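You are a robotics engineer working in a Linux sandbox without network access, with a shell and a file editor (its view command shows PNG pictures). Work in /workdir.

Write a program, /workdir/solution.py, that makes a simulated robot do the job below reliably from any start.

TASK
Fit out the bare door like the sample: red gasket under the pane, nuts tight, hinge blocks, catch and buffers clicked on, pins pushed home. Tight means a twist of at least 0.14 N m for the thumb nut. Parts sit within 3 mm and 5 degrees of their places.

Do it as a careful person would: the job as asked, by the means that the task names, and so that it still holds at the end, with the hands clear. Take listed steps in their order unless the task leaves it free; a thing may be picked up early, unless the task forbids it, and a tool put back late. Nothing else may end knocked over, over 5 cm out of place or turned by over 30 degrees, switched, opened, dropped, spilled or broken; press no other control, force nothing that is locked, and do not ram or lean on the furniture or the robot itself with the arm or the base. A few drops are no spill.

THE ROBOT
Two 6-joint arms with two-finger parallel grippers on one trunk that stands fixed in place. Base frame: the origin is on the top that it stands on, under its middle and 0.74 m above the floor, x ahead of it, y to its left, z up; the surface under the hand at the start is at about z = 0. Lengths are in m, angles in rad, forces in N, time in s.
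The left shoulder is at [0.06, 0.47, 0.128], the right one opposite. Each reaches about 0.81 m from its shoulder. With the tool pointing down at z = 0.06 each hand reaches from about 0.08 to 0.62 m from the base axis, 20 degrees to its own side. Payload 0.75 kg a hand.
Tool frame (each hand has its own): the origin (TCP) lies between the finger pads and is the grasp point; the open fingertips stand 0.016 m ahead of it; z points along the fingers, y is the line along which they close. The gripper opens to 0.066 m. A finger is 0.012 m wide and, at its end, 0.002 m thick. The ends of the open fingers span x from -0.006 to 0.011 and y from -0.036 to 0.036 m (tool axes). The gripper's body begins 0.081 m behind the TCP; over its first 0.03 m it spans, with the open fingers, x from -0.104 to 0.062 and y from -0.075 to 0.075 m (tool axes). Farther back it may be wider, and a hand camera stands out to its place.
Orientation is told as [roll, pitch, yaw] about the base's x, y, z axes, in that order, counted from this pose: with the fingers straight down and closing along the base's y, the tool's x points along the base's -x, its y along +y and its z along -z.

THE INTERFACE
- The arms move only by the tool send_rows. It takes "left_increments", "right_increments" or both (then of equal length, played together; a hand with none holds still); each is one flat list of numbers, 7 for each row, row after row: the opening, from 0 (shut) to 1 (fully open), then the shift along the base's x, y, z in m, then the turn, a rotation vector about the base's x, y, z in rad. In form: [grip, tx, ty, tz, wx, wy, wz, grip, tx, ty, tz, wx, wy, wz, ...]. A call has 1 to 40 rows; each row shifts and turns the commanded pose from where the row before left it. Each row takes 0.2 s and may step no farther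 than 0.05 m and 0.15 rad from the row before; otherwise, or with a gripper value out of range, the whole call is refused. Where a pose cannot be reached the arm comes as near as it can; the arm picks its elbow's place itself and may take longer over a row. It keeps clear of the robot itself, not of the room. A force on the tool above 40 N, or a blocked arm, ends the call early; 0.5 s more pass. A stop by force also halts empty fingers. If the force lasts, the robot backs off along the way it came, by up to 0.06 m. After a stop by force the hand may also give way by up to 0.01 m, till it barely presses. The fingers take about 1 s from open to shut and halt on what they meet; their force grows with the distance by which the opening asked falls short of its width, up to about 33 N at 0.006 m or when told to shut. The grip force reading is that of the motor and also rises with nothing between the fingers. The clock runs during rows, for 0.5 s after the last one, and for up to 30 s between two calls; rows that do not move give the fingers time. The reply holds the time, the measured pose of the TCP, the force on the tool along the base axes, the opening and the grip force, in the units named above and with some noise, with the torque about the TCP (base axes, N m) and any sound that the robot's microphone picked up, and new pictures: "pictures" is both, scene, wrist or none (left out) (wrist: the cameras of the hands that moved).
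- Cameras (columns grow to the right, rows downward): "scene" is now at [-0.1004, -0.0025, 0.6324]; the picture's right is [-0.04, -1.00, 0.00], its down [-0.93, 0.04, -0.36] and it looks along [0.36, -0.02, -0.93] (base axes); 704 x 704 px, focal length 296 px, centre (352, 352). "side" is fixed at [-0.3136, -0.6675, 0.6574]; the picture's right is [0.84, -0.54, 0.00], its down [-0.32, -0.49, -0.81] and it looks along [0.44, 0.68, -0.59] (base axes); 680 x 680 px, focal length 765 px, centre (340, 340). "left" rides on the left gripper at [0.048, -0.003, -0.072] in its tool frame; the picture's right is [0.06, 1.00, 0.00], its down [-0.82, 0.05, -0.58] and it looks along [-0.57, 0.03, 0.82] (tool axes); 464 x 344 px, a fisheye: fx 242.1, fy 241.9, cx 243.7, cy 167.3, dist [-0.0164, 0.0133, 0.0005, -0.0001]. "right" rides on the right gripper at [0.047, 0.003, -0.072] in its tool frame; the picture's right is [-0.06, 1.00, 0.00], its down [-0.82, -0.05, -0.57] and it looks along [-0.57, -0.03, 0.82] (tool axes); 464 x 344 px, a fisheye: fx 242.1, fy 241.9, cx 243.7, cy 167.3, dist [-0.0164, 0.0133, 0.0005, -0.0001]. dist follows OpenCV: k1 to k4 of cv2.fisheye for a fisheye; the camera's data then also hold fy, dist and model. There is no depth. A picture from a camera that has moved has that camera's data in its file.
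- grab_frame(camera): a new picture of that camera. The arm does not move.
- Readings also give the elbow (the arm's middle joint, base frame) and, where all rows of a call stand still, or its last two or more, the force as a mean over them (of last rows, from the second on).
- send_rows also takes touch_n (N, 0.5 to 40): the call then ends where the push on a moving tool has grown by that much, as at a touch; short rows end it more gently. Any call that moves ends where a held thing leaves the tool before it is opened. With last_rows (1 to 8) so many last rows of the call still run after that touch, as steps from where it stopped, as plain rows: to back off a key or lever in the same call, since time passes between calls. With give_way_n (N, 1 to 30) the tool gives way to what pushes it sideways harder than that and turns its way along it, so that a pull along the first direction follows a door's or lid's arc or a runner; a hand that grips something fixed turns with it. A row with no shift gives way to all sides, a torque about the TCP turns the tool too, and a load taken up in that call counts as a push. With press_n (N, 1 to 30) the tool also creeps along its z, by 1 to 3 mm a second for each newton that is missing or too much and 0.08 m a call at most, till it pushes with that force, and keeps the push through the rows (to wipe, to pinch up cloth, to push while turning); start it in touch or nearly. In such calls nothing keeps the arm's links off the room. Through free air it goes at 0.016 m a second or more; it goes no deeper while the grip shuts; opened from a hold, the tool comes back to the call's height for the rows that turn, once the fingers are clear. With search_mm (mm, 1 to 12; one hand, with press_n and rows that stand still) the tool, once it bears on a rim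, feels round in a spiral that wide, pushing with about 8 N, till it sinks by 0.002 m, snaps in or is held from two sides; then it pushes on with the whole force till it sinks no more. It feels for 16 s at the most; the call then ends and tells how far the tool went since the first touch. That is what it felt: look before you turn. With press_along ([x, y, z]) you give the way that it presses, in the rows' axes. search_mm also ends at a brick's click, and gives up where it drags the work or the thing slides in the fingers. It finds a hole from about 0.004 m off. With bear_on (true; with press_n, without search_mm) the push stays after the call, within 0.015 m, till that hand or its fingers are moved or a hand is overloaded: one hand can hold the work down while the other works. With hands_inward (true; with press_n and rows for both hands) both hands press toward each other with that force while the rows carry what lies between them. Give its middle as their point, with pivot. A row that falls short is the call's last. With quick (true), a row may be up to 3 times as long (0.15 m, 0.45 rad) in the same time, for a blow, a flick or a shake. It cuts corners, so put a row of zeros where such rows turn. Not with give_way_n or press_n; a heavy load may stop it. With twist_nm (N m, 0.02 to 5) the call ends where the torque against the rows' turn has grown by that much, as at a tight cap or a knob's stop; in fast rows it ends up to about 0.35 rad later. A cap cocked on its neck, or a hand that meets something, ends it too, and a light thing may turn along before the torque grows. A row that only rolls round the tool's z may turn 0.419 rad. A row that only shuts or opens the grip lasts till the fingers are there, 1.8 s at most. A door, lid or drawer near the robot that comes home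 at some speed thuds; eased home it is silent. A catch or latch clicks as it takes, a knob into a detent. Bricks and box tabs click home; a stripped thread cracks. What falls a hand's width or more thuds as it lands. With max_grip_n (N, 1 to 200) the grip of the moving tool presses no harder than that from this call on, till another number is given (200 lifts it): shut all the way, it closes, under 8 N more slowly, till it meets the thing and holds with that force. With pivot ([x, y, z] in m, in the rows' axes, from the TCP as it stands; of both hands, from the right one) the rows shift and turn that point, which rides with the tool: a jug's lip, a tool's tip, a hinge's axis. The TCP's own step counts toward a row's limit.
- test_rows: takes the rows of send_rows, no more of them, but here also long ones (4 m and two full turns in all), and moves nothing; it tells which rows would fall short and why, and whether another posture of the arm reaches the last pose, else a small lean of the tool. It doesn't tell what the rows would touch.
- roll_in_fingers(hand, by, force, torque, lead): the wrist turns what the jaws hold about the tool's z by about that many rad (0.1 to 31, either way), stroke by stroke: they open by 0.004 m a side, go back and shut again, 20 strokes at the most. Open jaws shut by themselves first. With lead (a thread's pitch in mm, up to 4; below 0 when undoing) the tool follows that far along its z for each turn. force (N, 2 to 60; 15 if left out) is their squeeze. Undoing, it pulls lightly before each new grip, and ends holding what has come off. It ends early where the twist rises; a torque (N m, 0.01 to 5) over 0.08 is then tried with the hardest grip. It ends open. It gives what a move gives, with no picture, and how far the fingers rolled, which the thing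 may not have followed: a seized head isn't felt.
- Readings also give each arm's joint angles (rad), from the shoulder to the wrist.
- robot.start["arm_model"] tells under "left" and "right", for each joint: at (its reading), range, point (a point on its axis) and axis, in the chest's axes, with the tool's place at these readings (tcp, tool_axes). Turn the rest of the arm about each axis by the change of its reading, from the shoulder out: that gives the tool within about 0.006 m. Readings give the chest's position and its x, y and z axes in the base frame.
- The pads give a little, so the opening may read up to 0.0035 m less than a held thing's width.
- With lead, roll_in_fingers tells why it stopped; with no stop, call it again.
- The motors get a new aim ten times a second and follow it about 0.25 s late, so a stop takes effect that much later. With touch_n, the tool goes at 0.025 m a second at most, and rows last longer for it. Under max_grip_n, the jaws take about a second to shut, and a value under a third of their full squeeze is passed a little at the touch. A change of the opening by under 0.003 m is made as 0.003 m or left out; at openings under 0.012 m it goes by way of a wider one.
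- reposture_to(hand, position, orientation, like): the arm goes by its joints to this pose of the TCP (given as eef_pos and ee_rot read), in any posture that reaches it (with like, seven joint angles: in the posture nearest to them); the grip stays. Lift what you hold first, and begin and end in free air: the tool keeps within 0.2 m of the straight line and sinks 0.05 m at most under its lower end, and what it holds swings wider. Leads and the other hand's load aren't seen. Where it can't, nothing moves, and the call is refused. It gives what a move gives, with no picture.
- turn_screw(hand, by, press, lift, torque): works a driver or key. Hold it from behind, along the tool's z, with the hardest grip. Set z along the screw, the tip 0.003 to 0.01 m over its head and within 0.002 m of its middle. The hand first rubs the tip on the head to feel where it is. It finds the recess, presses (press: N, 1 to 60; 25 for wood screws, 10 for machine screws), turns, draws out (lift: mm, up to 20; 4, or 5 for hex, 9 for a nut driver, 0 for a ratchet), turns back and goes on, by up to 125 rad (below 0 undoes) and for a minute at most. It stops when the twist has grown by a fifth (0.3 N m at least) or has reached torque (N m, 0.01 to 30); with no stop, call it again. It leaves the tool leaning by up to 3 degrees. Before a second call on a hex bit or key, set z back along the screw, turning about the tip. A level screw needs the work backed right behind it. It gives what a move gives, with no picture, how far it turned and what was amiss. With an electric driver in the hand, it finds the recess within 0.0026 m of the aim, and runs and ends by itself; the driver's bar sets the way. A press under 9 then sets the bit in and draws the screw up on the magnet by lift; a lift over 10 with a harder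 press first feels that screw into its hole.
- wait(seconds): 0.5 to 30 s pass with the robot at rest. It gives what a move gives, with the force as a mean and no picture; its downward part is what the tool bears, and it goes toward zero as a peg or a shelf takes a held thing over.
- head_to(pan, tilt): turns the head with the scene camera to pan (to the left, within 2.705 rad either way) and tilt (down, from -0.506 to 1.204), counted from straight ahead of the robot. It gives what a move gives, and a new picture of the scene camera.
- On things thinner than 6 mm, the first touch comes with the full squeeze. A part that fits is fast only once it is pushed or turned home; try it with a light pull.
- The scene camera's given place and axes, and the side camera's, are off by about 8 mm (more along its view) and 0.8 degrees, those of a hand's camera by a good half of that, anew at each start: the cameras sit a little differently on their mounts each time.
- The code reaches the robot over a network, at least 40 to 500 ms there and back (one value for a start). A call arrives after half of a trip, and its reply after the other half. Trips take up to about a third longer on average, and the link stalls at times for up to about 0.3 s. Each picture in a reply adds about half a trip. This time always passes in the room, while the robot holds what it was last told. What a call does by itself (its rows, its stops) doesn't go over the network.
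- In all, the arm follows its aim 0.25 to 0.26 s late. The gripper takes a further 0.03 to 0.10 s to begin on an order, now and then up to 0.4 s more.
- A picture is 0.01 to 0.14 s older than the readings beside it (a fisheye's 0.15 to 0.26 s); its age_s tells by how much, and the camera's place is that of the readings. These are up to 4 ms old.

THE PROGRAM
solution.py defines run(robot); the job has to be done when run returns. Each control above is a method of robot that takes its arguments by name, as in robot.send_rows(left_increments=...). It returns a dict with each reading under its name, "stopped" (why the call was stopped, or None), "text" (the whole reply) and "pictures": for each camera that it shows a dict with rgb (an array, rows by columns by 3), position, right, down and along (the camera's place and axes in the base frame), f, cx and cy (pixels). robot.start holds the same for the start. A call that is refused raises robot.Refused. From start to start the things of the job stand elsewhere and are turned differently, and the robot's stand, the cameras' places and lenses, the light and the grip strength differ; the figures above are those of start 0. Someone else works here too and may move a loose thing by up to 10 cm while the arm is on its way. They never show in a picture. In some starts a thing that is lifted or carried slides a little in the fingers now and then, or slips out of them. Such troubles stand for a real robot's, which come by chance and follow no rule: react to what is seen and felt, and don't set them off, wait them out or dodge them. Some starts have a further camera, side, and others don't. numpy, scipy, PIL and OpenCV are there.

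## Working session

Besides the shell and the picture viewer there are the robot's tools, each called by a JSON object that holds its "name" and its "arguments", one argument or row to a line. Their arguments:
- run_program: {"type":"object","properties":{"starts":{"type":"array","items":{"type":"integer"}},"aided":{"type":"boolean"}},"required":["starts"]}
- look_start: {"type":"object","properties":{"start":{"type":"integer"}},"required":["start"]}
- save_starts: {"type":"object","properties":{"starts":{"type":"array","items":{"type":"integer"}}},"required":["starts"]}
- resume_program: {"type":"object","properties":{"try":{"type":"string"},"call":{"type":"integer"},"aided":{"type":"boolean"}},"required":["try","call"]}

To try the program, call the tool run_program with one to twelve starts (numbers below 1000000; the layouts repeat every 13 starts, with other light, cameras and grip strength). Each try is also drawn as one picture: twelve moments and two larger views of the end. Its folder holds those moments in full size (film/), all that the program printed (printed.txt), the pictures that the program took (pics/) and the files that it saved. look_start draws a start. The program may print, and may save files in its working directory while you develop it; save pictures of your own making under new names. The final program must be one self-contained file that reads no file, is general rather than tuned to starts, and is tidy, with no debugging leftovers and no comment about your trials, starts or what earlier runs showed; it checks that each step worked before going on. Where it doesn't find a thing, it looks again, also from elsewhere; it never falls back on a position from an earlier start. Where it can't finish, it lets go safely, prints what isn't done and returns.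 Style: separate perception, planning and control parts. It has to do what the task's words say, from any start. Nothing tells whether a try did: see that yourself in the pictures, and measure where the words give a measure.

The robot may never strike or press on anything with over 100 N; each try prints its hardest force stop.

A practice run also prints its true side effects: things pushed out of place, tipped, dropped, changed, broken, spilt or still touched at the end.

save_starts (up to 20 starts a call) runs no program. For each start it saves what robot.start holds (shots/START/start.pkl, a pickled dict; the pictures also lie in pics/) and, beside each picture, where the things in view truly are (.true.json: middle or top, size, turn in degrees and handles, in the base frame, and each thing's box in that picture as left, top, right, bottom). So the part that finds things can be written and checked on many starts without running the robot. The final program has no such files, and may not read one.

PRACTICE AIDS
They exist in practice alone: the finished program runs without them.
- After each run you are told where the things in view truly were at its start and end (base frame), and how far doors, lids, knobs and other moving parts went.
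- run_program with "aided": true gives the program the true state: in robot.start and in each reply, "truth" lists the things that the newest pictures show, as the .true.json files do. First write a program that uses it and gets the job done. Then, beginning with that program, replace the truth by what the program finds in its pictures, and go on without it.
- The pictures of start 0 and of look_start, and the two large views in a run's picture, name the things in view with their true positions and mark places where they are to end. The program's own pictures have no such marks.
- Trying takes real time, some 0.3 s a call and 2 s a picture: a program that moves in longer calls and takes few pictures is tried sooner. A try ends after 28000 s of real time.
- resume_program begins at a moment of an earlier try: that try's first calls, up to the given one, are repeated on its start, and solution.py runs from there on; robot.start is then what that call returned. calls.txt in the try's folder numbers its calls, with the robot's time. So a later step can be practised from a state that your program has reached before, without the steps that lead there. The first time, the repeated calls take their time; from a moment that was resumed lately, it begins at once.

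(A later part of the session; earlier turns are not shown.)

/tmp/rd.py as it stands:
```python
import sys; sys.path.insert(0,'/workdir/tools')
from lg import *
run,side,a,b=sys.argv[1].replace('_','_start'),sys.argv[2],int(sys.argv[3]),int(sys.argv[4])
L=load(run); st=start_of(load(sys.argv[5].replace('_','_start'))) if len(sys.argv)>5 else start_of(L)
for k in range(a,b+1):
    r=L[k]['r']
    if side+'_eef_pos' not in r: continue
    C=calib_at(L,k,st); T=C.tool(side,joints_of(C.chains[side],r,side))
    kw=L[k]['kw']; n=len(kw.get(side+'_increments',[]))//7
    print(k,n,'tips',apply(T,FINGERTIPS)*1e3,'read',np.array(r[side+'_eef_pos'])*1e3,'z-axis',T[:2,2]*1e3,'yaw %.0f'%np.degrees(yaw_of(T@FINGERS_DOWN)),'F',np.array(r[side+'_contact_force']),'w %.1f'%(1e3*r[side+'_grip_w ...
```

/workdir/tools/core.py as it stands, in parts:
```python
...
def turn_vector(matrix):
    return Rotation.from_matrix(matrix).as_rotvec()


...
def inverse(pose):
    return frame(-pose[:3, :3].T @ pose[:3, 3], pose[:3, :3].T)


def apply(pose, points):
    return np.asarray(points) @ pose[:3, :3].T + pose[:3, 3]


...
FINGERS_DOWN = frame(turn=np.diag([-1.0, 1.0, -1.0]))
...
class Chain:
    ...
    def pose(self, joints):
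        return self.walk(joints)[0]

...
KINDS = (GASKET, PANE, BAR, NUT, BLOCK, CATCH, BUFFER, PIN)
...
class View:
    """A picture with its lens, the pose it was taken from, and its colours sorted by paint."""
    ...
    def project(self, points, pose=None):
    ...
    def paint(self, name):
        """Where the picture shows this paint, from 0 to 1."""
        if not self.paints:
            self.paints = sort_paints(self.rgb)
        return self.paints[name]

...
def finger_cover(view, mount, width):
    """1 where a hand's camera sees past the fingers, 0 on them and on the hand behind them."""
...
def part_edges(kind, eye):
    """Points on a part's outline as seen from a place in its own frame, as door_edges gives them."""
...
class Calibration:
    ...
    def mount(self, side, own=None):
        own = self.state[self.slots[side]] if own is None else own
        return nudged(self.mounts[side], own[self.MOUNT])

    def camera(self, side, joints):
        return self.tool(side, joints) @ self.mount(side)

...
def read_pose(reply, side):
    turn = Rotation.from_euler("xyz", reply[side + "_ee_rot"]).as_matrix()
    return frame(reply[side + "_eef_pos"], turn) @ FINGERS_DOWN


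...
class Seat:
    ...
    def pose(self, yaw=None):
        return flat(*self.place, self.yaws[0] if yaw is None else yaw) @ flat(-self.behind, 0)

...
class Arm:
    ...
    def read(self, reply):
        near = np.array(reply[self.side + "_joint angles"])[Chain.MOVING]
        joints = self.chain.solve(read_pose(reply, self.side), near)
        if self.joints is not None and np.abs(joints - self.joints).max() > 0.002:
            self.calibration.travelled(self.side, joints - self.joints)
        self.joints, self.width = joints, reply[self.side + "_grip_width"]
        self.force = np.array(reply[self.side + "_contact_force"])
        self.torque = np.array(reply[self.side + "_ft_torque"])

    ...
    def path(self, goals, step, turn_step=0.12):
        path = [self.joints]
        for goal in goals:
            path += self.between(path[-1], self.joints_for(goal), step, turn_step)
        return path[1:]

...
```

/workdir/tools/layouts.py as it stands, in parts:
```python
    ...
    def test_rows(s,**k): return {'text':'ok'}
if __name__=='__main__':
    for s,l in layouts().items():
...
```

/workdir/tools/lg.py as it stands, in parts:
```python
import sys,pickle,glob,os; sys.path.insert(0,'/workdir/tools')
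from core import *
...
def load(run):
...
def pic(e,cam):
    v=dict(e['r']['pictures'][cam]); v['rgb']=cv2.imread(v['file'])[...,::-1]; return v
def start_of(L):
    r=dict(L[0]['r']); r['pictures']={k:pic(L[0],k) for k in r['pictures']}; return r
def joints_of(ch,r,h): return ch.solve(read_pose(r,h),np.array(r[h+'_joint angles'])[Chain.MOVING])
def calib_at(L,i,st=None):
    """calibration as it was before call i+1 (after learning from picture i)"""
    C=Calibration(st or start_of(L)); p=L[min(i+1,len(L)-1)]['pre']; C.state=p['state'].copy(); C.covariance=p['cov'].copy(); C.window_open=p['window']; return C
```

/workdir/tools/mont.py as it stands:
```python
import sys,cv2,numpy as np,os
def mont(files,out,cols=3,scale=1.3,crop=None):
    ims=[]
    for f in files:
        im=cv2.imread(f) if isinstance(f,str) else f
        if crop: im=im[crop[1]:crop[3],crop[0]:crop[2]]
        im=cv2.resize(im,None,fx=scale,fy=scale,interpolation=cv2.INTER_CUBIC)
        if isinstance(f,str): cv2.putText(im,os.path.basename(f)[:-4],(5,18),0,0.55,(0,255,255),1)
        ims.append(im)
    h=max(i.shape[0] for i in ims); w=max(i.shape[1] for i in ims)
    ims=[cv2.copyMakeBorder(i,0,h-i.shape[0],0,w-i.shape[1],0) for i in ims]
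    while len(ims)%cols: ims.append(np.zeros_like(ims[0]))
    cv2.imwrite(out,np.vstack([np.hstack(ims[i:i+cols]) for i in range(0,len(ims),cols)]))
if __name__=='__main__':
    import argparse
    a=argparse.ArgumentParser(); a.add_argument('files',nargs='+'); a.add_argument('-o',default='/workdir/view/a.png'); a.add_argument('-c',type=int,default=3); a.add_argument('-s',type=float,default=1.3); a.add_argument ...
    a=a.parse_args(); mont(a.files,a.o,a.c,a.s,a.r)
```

```bash
cd /workdir && sed -n '/TAKE right thumb nut/,/137 242s/p' runs/030_start129/notes.txt | head -14 | cut -c1-200; ./py tools/pics.py 030_129:132,134,136,137,142,146,190,198 -s 1.0 -c 4; cat tools/pics.py | head -30
```

```text
[125 222s] TAKE right thumb nut [  34.5 -187.0    0.0]
[127 228s]   locate thumb nut mat sur 0 share 1.00 9/9 2/2 5/5 9/9 8/8 8/8 8/8 [-0.3  0.1  0.0  0.0  0.0 -0.0]
[128 228s]   grasp turn 0 lean 0.0 at 0 0 crowd 0.00 1
[129 230s]   locate thumb nut mat sur 0 share 1.00 9/9 1/1 1/1 9/9 8/8 8/8 8/8 [ 0.2 -0.1  0.0  0.0  0.0  0.0]
[131 232s]     descend 0.8 F [ 0.2 -0.9  2.2]
[132 234s]   pinch w 18.4
[132 234s]   gripped w 18.4 miss [ 0.7  1.1 -0.5 -4.7 -3.6 -8.7] F [-1.2 -2.0  3.6]
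[133 235s]   held | sur 0 share 0.73 [ 0.4  0.0  0.0 -0.0 -0.1 -0.0] | sur 0 share 0.73 [ 1.7 -0.0 -1.6  0.0 -0.1 -0.0] w 18.4
[134 235s] PLACE right thumb nut at (36, 31) mm on the door
[136 241s]   door ok sur 1 share 0.97 14/14 85/90 70/70 [ 0.5  0.2 -0.1  0.5  1.2  1.1]
[136 241s]   held | sur 2 share 0.57 [ 0.2  0.1  0.2 -0.6  0.5  0.0] | sur 0 share 0.62 [ 1.7  0.1 -1.1 -0.4 -0.1 -0.0] w 18.0
[137 242s]   door ok sur 0 share 0.99 14/14 90/91 63/63 [ 0.0 -0.2 -0.2  0.1  0.1  0.1]
[207 344s] TAKE right thumb nut [ 79.5 -99.0   0.0]
[209 352s]   locate thumb nut mat sur 0 share 1.00 9/9 2/2 4/4 9/9 8/8 8/8 8/8 [-0.2 -0.3  0.0  0.0  0.0 -0.0]
from lg import *
from mont import mont
import argparse
a=argparse.ArgumentParser(); a.add_argument('items',nargs='+'); a.add_argument('-c',type=int,default=4); a.add_argument('-s',type=float,default=0.9); a.add_argument('-r',type=int,nargs=4); a.add_argument('-g',type=float,default=0.8)
a=a.parse_args(); ims=[]
for it in a.items:
    run,sel=it.split(':'); L=load(run.replace('_','_start') if 'start' not in run else run)
    want=set()
    for s in sel.split(','):
        lo,_,hi=s.partition('-'); want|=set(range(int(lo),int(hi or lo)+1))
    for e in L:
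        if e['n'] in want:
            for k,v in e['r']['pictures'].items():
                im=cv2.imread(v['file']); im=(255*(im/255.)**a.g).astype(np.uint8)
                if k=='scene': im=im[170:514,120:584]
                if a.r: im=im[a.r[1]:a.r[3],a.r[0]:a.r[2]]
                im=cv2.resize(im,None,fx=a.s,fy=a.s,interpolation=cv2.INTER_CUBIC); cv2.putText(im,f"{run}:{e['n']}",(3,im.shape[0]-5),0,0.5,(0,255,255),1); ims.append(im)
mont(ims,'/workdir/view/a.png',min(a.c,len(ims)),1.0)
```

View /workdir/view/a.png

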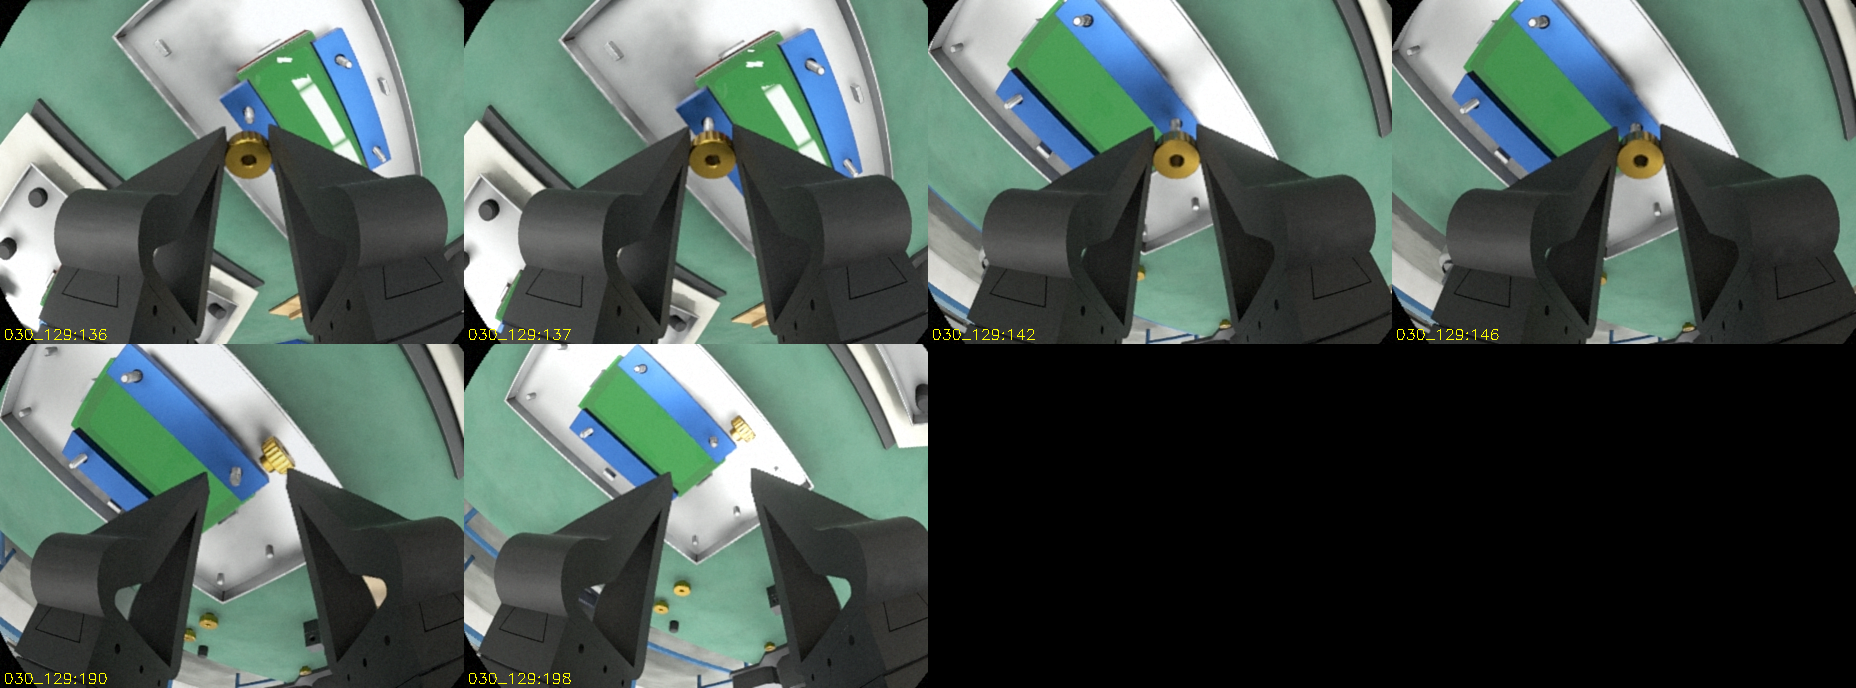

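```bash
cd /workdir && cat > /tmp/heldv.py <<'EOF'
import sys; sys.path.insert(0,'/workdir/tools')
from lg import *
def held_view(L,st,i,side):
    C=calib_at(L,i,st); e=L[i]; r=next(x['r'] for x in L[i::-1] if side+'_eef_pos' in x['r'])
    j=joints_of(C.chains[side],r,side)
    v=View(pic(e,side)); v.pose=C.camera(side,j); v.clear=finger_cover(v,C.mount(side),r[side+'_grip_width'])
    h=L[i+1]['pre']['held'][side]
    return C,v,C.tool(side,j),h
if __name__=='__main__':
    T=[]
    for it in sys.argv[1:]:
        run,side,sel=it.split(':'); L=load(run.replace('_','_start')); st=start_of(L)
        for i in map(int,sel.split(',')):
            C,v,tool,h=held_view(L,st,i,side)
            kind={k.name:k for k in KINDS}[h[0]]; pose=tool@h[1]
            c=v.project(apply(pose,(0,0,kind.size[2]/2))).astype(int); S=5; R=45
            for mode in (0,1):
                im=(v.rgb if mode==0 else np.dstack([v.paint(kind.paint)*200,v.paint(kind.paint)*200,(1-v.clear)*200]))[c[1]-R:c[1]+R,c[0]-R:c[0]+R,::-1].astype(np.uint8)
                im=cv2.resize(im,None,fx=S,fy=S,interpolation=cv2.INTER_NEAREST if mode else cv2.INTER_CUBIC).copy()
                pts=part_edges(kind,apply(inverse(pose),v.pose[:3,3]))[0]
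                for p in v.project(apply(pose,pts)):
                    cv2.circle(im,tuple(np.round((p-c+R+0.5)*S).astype(int).tolist()),1,(255,0,255),-1)
                cv2.putText(im,f'{run}:{i}',(3,15),0,0.5,(0,255,255),1); T.append(im)
            print(run,i,h[1][:3,3]*1e3,turn_vector(h[1][:3,:3]@FINGERS_DOWN[:3,:3])[:2])
    while len(T)%4: T.append(T[0]*0)
    cv2.imwrite('/workdir/view/a.png',np.vstack([np.hstack(T[i:i+4]) for i in range(0,len(T),4)]))
EOF
./py /tmp/heldv.py 030_129:right:133,136,142,146 028_114:right:135,140
```

```text
030_129 133 [-1.1  0.0 22.9] [ 0.0  0.0]
030_129 136 [-1.1  0.0 22.9] [ 0.0  0.0]
030_129 142 [-1.1  0.0 22.9] [ 0.0  0.0]
030_129 146 [-1.1  0.0 22.9] [ 0.0  0.0]
028_114 135 [-1.1 -0.0 19.3] [ 0.0 -0.0]
028_114 140 [-1.1 -0.0 19.3] [ 0.0 -0.0]
```

View /workdir/view/a.png

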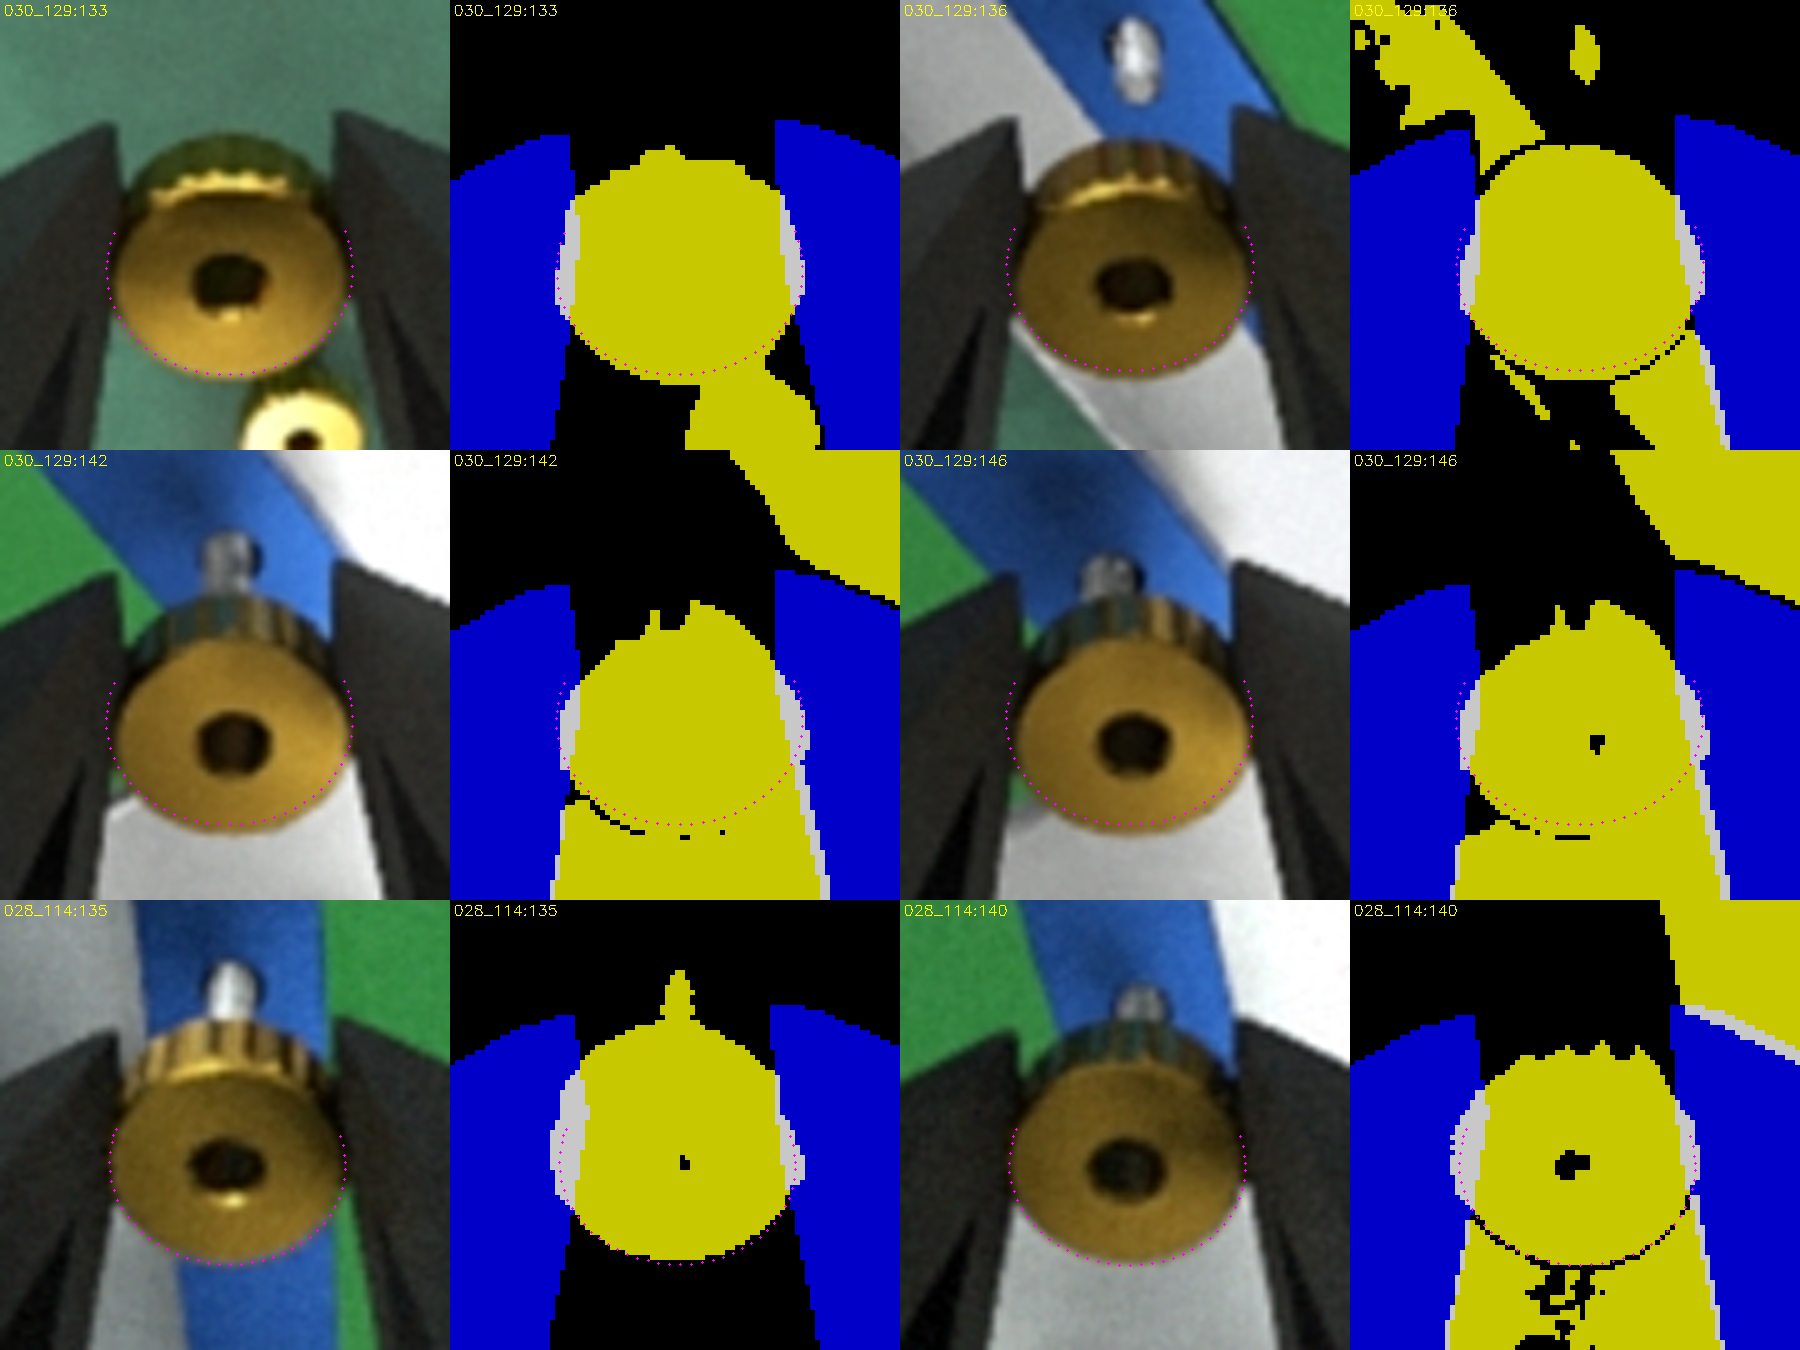

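```bash
cd /workdir && grep OVERHANG runs/030_start129/notes.txt; cat > /tmp/studv.py <<'EOF'
import sys; sys.path.insert(0,'/tmp')
from heldv import *
T=[]
for it in sys.argv[1:]:
    run,side,sel=it.split(':'); L=load(run.replace('_','_start')); st=start_of(L)
    for i in map(int,sel.split(',')):
        C,v,tool,h=held_view(L,st,i,side); S=4
        im=cv2.resize(v.rgb[:200,110:360,::-1].astype(np.uint8),None,fx=S,fy=S,interpolation=cv2.INTER_CUBIC).copy()
        a=np.linspace(0,2*np.pi,24)
        for u in (-.036,.036):
            for w in (-.031,.031):
                for z,col in ((0.020,(0,255,255)),(0.032,(255,0,255))):
                    for p in v.project(apply(C.door,np.c_[u+.0025*np.cos(a),w+.0025*np.sin(a),a*0+z])):
                        cv2.circle(im,tuple(np.round((p-[110,0]+0.5)*S).astype(int).tolist()),1,col,-1)
        cv2.putText(im,f'{run}:{i}',(3,15),0,0.5,(0,255,255),1); T.append(im)
while len(T)%2: T.append(T[0]*0)
cv2.imwrite('/workdir/view/a.png',np.vstack([np.hstack(T[i:i+2]) for i in range(0,len(T),2)]))
EOF
./py /tmp/studv.py 030_129:right:137,142; ./py /tmp/rd.py 030_129 right 142 168
```

```text
[21 44s] OVERHANG right 2.4
[41 86s] OVERHANG left 0.1
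142 3 tips [ 231.6   11.9   50.1] read [ 228.3   11.8   61.0] z-axis [-4.4  1.7] yaw -128 F [-2.1 -7.4 -1.0] w 18.0 None
143 2 tips [ 229.3   10.7   41.8] read [ 225.9   10.6   52.6] z-axis [-0.0  1.1] yaw -128 F [ 0.8  0.3  1.1] w 18.0 None
144 3 tips [ 229.0   10.8   40.5] read [ 225.6   10.7   51.3] z-axis [ 4.6 -1.0] yaw -127 F [-1.0 -1.2  8.8] w 18.0 None
145 3 tips [ 229.3   11.0   40.4] read [ 225.8   10.9   51.2] z-axis [ 5.1 -3.8] yaw -127 F [-4.0 -9.3 15.0] w 18.0 None
146 3 tips [ 233.0   10.9   44.8] read [ 229.6   10.8   55.9] z-axis [-1.5 -0.1] yaw -127 F [-0.3 -0.2 -4.6] w 18.0 None
147 2 tips [ 229.3   10.4   41.8] read [ 225.9   10.3   52.9] z-axis [-2.0 -0.8] yaw -127 F [ 2.3  7.7 -0.1] w 18.0 None
148 3 tips [ 230.3   10.8   40.1] read [ 226.8   10.7   51.2] z-axis [ 3.0 -0.7] yaw -127 F [-0.7 -0.1  7.3] w 18.0 None
149 3 tips [ 230.4   11.0   40.1] read [ 226.9   10.9   51.2] z-axis [ 4.2  0.9] yaw -127 F [ 0.1 -2.3 15.2] w 18.0 None
150 3 tips [ 230.0   11.5   53.4] read [ 226.5   11.4   64.4] z-axis [ 5.0  5.3] yaw -127 F [ 0.3  1.3 -4.3] w 18.0 None
151 2 tips [ 226.3   10.7   47.8] read [ 222.9   10.6   58.8] z-axis [ 1.7  4.1] yaw -128 F [ 3.1  7.7 -1.2] w 18.0 None
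152 3 tips [ 225.2   10.1   42.7] read [ 221.8   10.0   53.7] z-axis [-2.9  1.2] yaw -127 F [ 0.1  1.1  1.8] w 18.0 None
153 3 tips [ 224.5   11.1   35.4] read [ 221.2   10.9   46.4] z-axis [-6.1 -1.4] yaw -128 F [-0.4 -1.1  3.9] w 18.0 None
154 3 tips [ 224.6   11.0   35.3] read [ 221.2   10.9   46.3] z-axis [-1.2 -5.0] yaw -127 F [-1.6 -6.5  9.1] w 18.0 None
155 2 tips [ 224.4   13.0   39.5] read [ 221.0   12.9   50.5] z-axis [-3.0 -2.5] yaw -127 F [ 1.5  4.1 -2.0] w 18.0 None
156 2 tips [ 224.8   11.3   37.9] read [ 221.6   11.2   48.9] z-axis [-10.0  -3.6] yaw -127 F [ 0.2  9.2 -0.9] w 18.0 None
157 2 tips [ 224.8   11.2   38.0] read [ 221.6   11.1   49.0] z-axis [-10.0  -3.6] yaw -127 F [-2.2  5.9 -1.4] w 18.0 None
158 2 tips [ 225.3   11.2   38.3] read [ 222.0   11.0   49.3] z-axis [-5.9  2.0] yaw -127 F [-3.8  5.2 -1.6] w 18.0 None
159 3 tips [ 228.6   10.3   35.6] read [ 225.0   10.2   46.6] z-axis [ 9.7 -5.4] yaw -128 F [-7.1 -1.7  8.4] w 18.0 None
160 3 tips [ 228.6   10.4   35.5] read [ 224.9   10.3   46.4] z-axis [18.3 -8.9] yaw -127 F [-8.1 -5.1 12.8] w 17.9 None
161 2 tips [ 240.3    6.4   36.8] read [ 236.4    6.4   47.7] z-axis [ 32.0 -10.8] yaw -128 F [ 1.7  7.6 -1.6] w 17.9 None
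162 3 tips [ 243.1    7.5   35.6] read [ 239.7    7.2   46.5] z-axis [-1.3 11.3] yaw -129 F [ 0.8 -1.5  4.7] w 17.9 None
163 3 tips [ 242.9    7.5   35.2] read [ 240.4    7.0   46.2] z-axis [-47.8  24.1] yaw -128 F [ 3.0 -6.1  9.2] w 17.9 None
164 3 tips [ 216.9   15.5   40.1] read [ 215.6   14.6   51.1] z-axis [-117.4   45.6] yaw -126 F [ 2.8  8.4 -0.8] w 17.9 None
165 3 tips [ 228.4   10.1   35.1] read [ 226.0    9.6   46.1] z-axis [-59.2  18.5] yaw -128 F [-0.7 -1.9  3.7] w 17.9 None
166 3 tips [ 228.0   10.4   31.6] read [ 225.5    9.9   42.6] z-axis [-52.6  15.3] yaw -127 F [-2.7 -3.2  5.6] w 17.9 None
167 3 tips [ 228.3   10.4   28.8] read [ 225.6   10.0   39.8] z-axis [-41.9   8.2] yaw -127 F [-4.8 -8.1 11.9] w 17.9 None
168 1 tips [ 228.3   10.5   28.8] read [ 225.6   10.1   39.8] z-axis [-41.9   8.2] yaw -127 F [-3.1 -4.6 10.5] w 17.9 None
```

View /workdir/view/a.png

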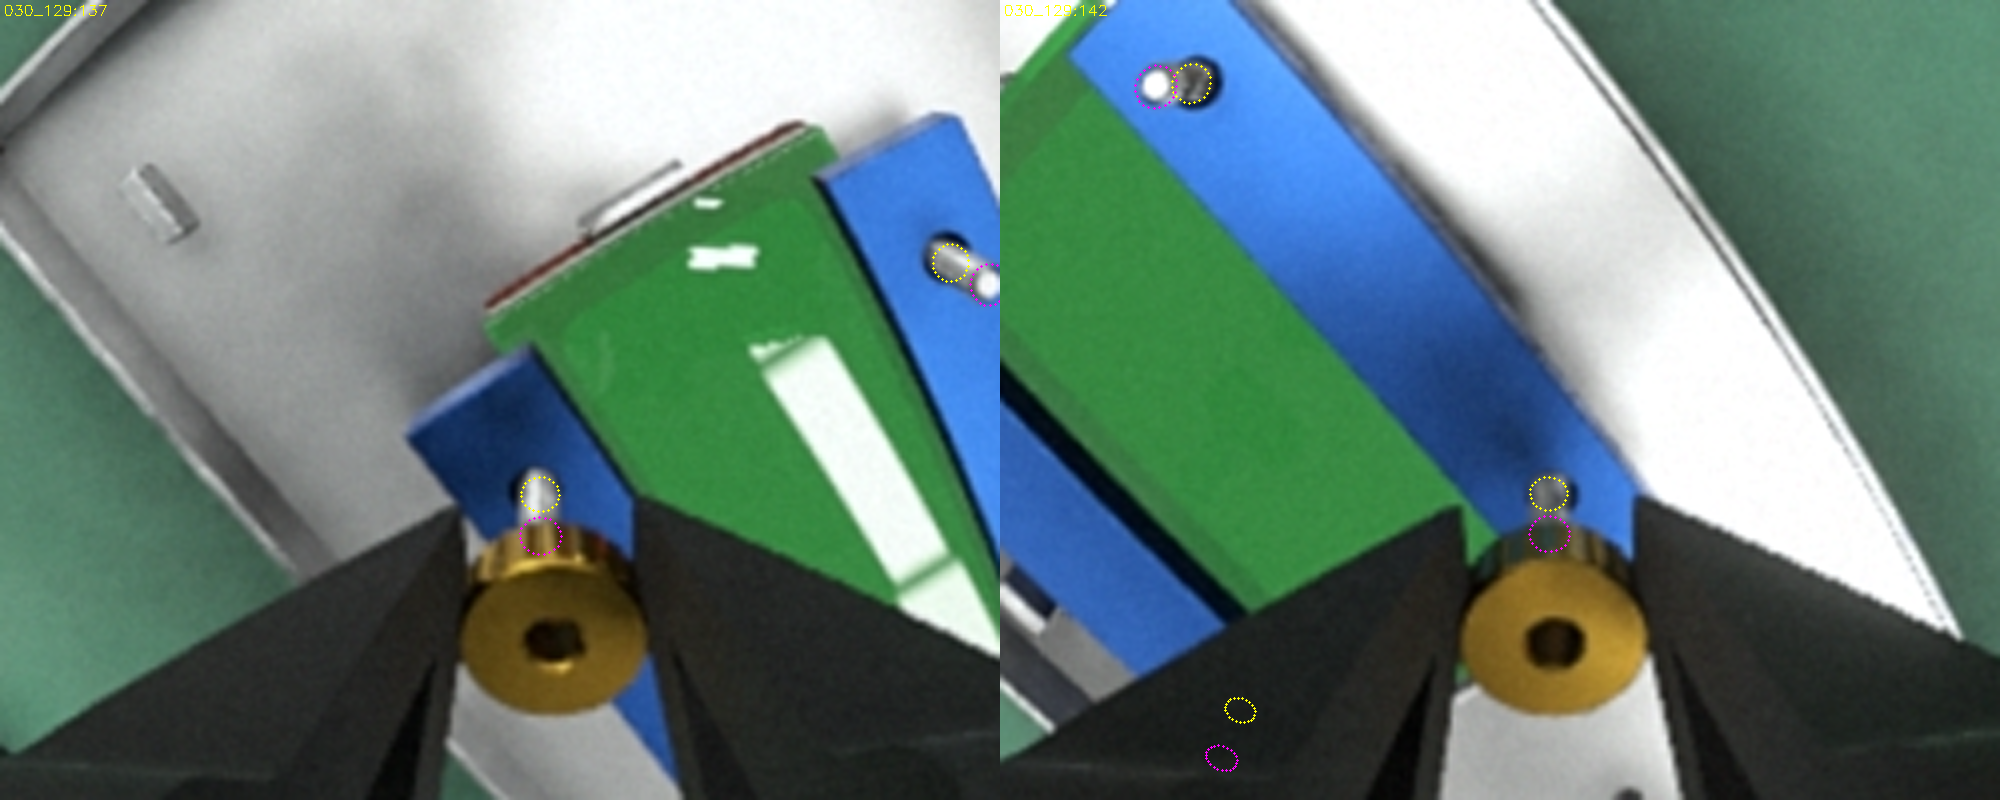

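```bash
cd /workdir && ./py tools/pics.py 030_132:620-640,733,734 -s 0.95 -c 4
```

```text
(no output)
```

View /workdir/view/a.png

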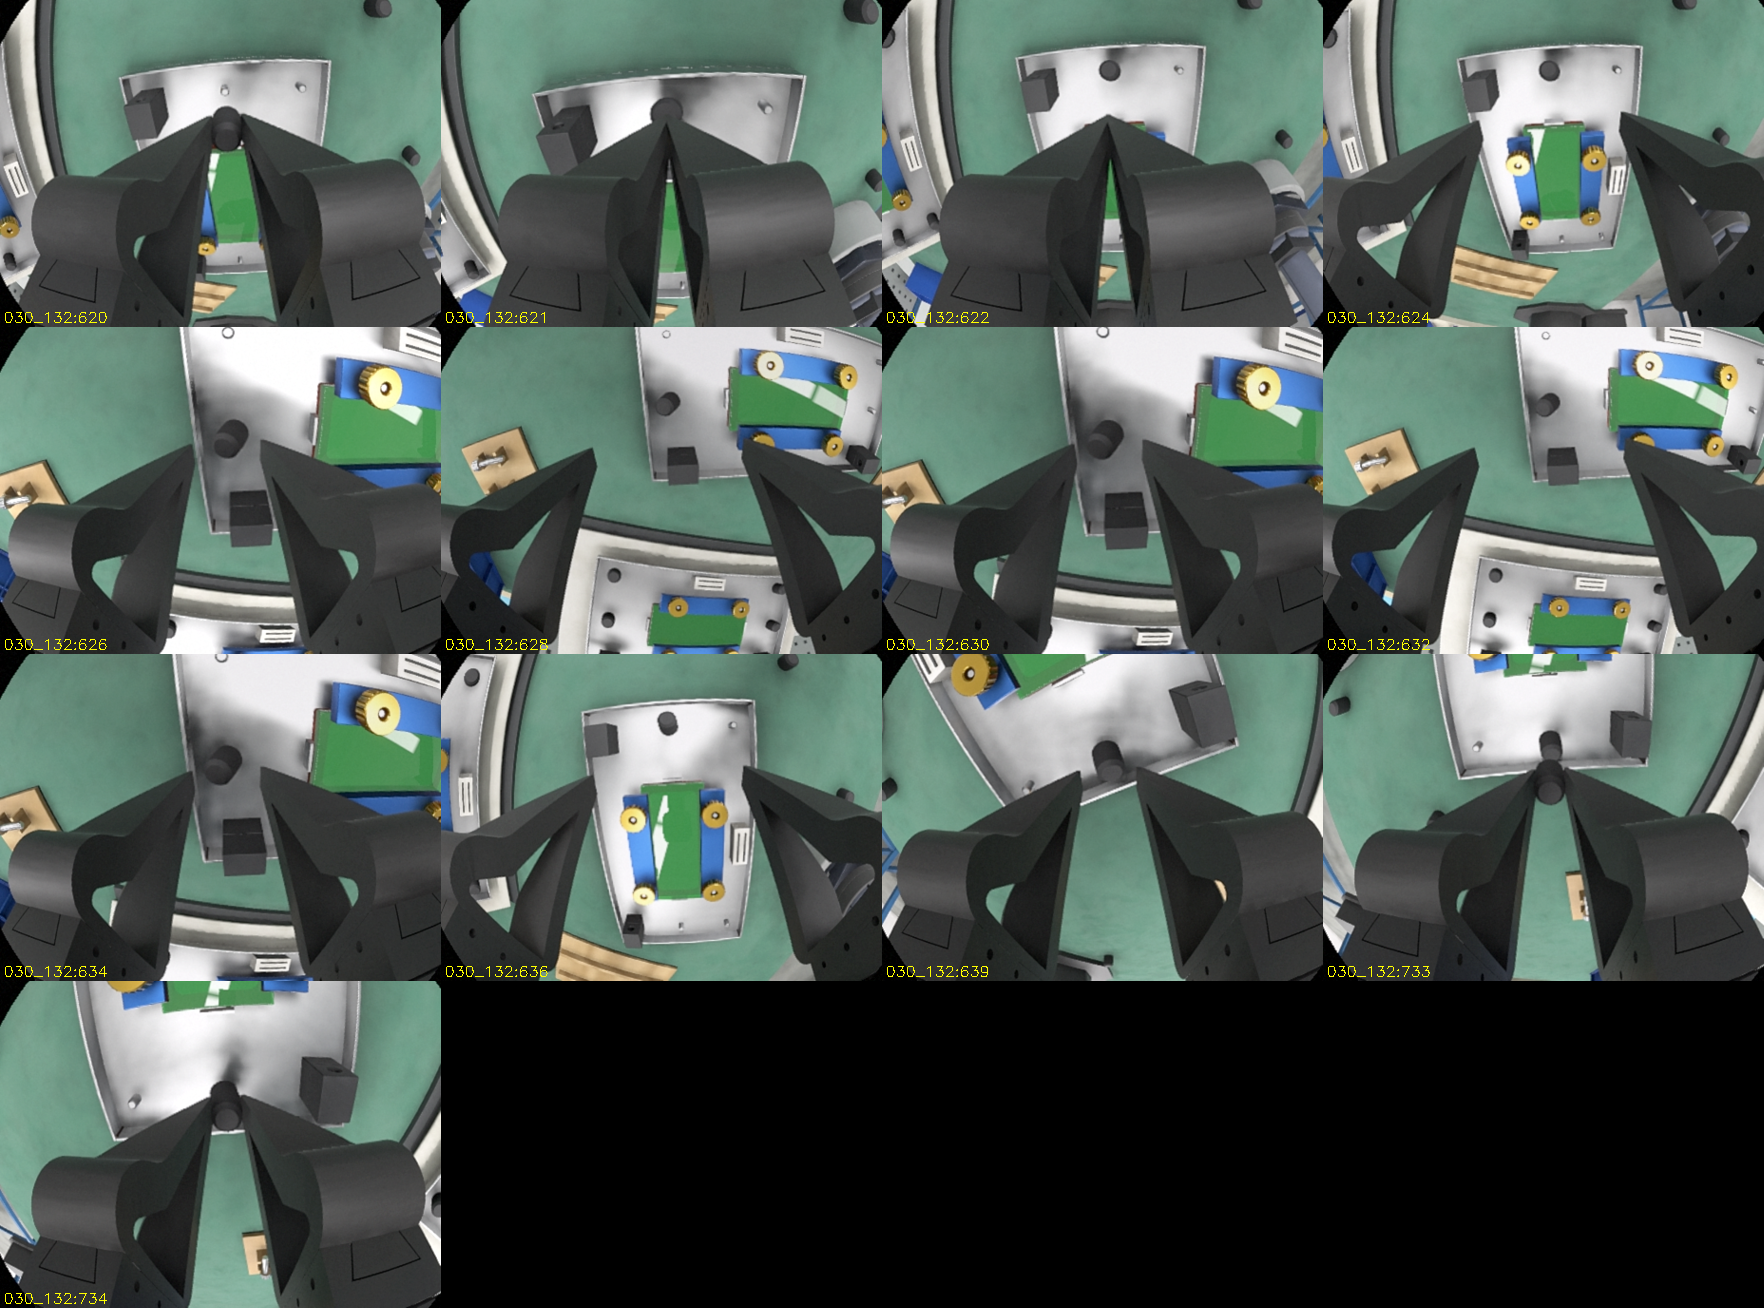

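```bash
cd /workdir && sed -n '/TAKE right catch/,/PLACE right catch at (0, -57/p' runs/030_start130/notes.txt | cut -c1-170 | head -50; echo; grep -n -B7 -A4 "TROUBLE" runs/030_start134/notes.txt | cut -c1-170 | head -40
```

```text
[588 1022s] TAKE right catch [ 140.5 -371.1    0.0]
[592 1026s]   locate catch mat sur 0 share 1.00 51/51 20/20 101/101 20/20 [ 0.0 -0.1  0.0  0.0  0.0 13.7]
[603 1026s]   grasp turn 180 lean 0.6 at 0 0 crowd 0.00 1
[604 1029s]   locate catch mat sur 0 share 0.91 43/41 28/43 47/51 25/25 20/20 [ 0.0  0.2  0.0  0.0  0.0 -9.0]
[606 1032s]     descend -3.1 F [-0.7 -0.3  1.6]
[607 1034s]     descend 1.3 F [ 1.4  0.7 -2.4]
[608 1035s]     descend -1.4 F [ 0.2  1.0  1.2]
[609 1036s]   pinch w 34.8
[609 1036s]   gripped w 34.8 miss [ 0.6  0.9  1.5 -0.6  7.0 -5.0] F [ 0.1 -0.5  0.9]
[611 1038s]   held | sur 1 share 0.96 [ 0.2  0.4 -0.9  7.6 -3.8 -8.1] | sur 0 share 0.97 [ 0.1  0.7 -1.9 20.8 -2.3 -7.8] w 34.8
[613 1038s] PLACE right catch at (0, 0) mm on the door
[616 1045s]   door ok sur 4 share 0.80 39/47 39/47 94/124 35/40 [-0.6 -0.6  0.1 -1.0  4.5 -3.9]
[616 1045s]   held | sur 1 share 0.97 [ 0.0 -0.0  0.0  2.1  1.2  3.6] | sur 0 share 0.97 [ 0.0  0.5 -1.4 38.3 -0.7  2.7] w 34.8
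[617 1046s]   door ok sur 3 share 0.81 28/37 29/38 96/124 41/41 [-0.2 -0.2  0.2 -0.1  2.6  1.8]
[617 1046s]   held | sur 0 share 0.98 [-0.0  0.0 -0.0  1.0  2.3  2.8] | sur 0 share 1.00 [-0.0  0.4 -1.2 24.7  2.1  2.3] w 34.8
[618 1048s]   lower [-1.7 -1.2 20.6] F [ 0.1 -4.4  0.6]
[619 1049s]   lower [  0.3   0.0  13.7] F [-0.7  1.2  2.0]
[620 1050s]   lower [ 0.2  0.9  8.2] F [-0.2  0.0  1.6]
[621 1051s]   lower [-0.1  0.4  6.6] F [ 1.0  1.4  2.0]
[622 1052s]   lower [ 0.4 -0.1  2.7] F [ 0.1 -0.4  1.7]
[623 1053s]   lower [ 0.5 -0.3 -0.4] F [ 0.2 -1.8  1.6]
[627 1055s]   > send_rows  right hand out of reach, approached as far as the arm can: row 1 (row 1: the arm would meet the robot's body; short by 0.019 m and 0.035 rad)
[627 1055s] TROUBLE the right hand falls short
[630 1056s]   > send_rows  right hand out of reach, approached as far as the arm can: row 1 (row 1: the arm would meet the robot's body; short by 0.013 m and 0.0 rad)
[630 1056s] TROUBLE the right hand falls short
[633 1057s]   > send_rows  right hand out of reach, approached as far as the arm can: row 1 (row 1: the arm would meet the robot's body; short by 0.013 m and 0.0 rad)
[633 1057s] TROUBLE the right hand falls short
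[636 1058s]   > send_rows  right hand out of reach, approached as far as the arm can: row 1 (row 1: the arm would meet the robot's body; short by 0.014 m and 0.0 rad)
[636 1058s] TROUBLE the right hand falls short
[639 1058s]   > send_rows  right hand out of reach, approached as far as the arm can: row 1 (row 1: the arm would meet the robot's body; short by 0.013 m and 0.0 rad)
[639 1058s] TROUBLE the right hand falls short
[648 1075s]   locate catch green sur 0 share 1.00 76/76 20/20 76/76 20/20 [-0.2 -0.1  0.0  0.0  0.0  0.5]
[648 1075s] TAKE right catch [200.7 -39.7  12.0]
[650 1078s]   locate catch green sur 2 share 0.76 9/51 43/45 50/51 18/20 25/25 [ 0.6  0.7  0.0  0.0  0.0 -5.3]
[651 1078s]   grasp turn 180 lean 0.0 at 0 0 crowd 0.00 1
[652 1080s]   locate catch green sur 0 share 0.83 24/51 22/25 20/20 51/51 20/20 22/25 [-0.8 -0.2  0.0  0.0  0.0 -0.8]
[654 1082s]     descend 0.7 F [ 0.0 -0.9  2.4]
[655 1084s]   pinch w 34.8
[655 1084s]   gripped w 34.8 miss [-0.4 -0.2 -0.3 -2.8  5.6 -4.5] F [-0.4 -0.7  3.5]
[656 1085s]   held | sur 1 share 0.58 [-0.0 -0.9 -0.2  0.4  0.3 -8.8] | sur 0 share 0.58 [-0.1 -1.3 -0.9 -6.3  0.4 -8.5] w 34.8
[657 1085s] PLACE right catch at (0, -57) mm on the door

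358-[510 961s]     descend -0.6 F [-1.5 -0.1  2.4]
359-[511 962s]   pinch w 18.3
360-[511 962s]   gripped w 18.3 miss [-0.5 -0.5  0.9 -1.7 -2.9  1.6] F [-0.2 -0.2  4.9]
361-[512 964s]   > send_rows  right hand out of reach, approached as far as the arm can: row 4 (row 4: the arm would meet the robot's body; short by 0.01 m and 0.0 rad)
362-[512 964s]   held | sur 0 share 1.05 [ 0.4  0.1 -0.1  0.1 -0.1  0.0] | sur 0 share 1.00 [ 1.6 -0.0 -1.8  0.1 -0.1  0.0] w 18.3
363-[513 964s] PLACE right thumb nut at (0, 0) mm on the door
364-[515 966s]   > send_rows  right hand out of reach, approached as far as the arm can: row 1 (row 1: the arm would meet the robot's body; short by 0.012 m and 0.052 rad
365:[515 966s] TROUBLE the right hand falls short
366-[516 967s]   held | sur 0 share 0.48 [-0.0  0.1 -0.0 -0.6 -0.2 -0.0] | sur 1 share 0.50 [ 1.6  0.1 -2.3 -0.4 -0.1 -0.0] w 18.3
367-[517 967s] PLACE right thumb nut at (0, 0) mm on the door
368-[519 969s]   > send_rows  right hand out of reach, approached as far as the arm can: row 1 (row 1: the arm would meet the robot's body; short by 0.012 m and 0.052 rad
369:[519 969s] TROUBLE the right hand falls short
370-[520 971s]   held | sur 0 share 0.48 [-0.0  0.1 -0.0 -0.6 -0.2 -0.0] | sur 0 share 0.50 [ 1.4  0.1 -2.1 -0.4 -0.1 -0.0] w 18.3
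371-[523 973s]     dip 3.8: -0.11 [  0.1   0.3  86.6] F [ 0.0  0.9 -2.1]
372-[524 974s]     dip 3.8: -0.00 [-0.1  0.6 86.6] F [ 0.1  2.0 -1.8]
373-[526 977s] TAKE right thumb nut [  14.0 -108.7   -0.0]
```

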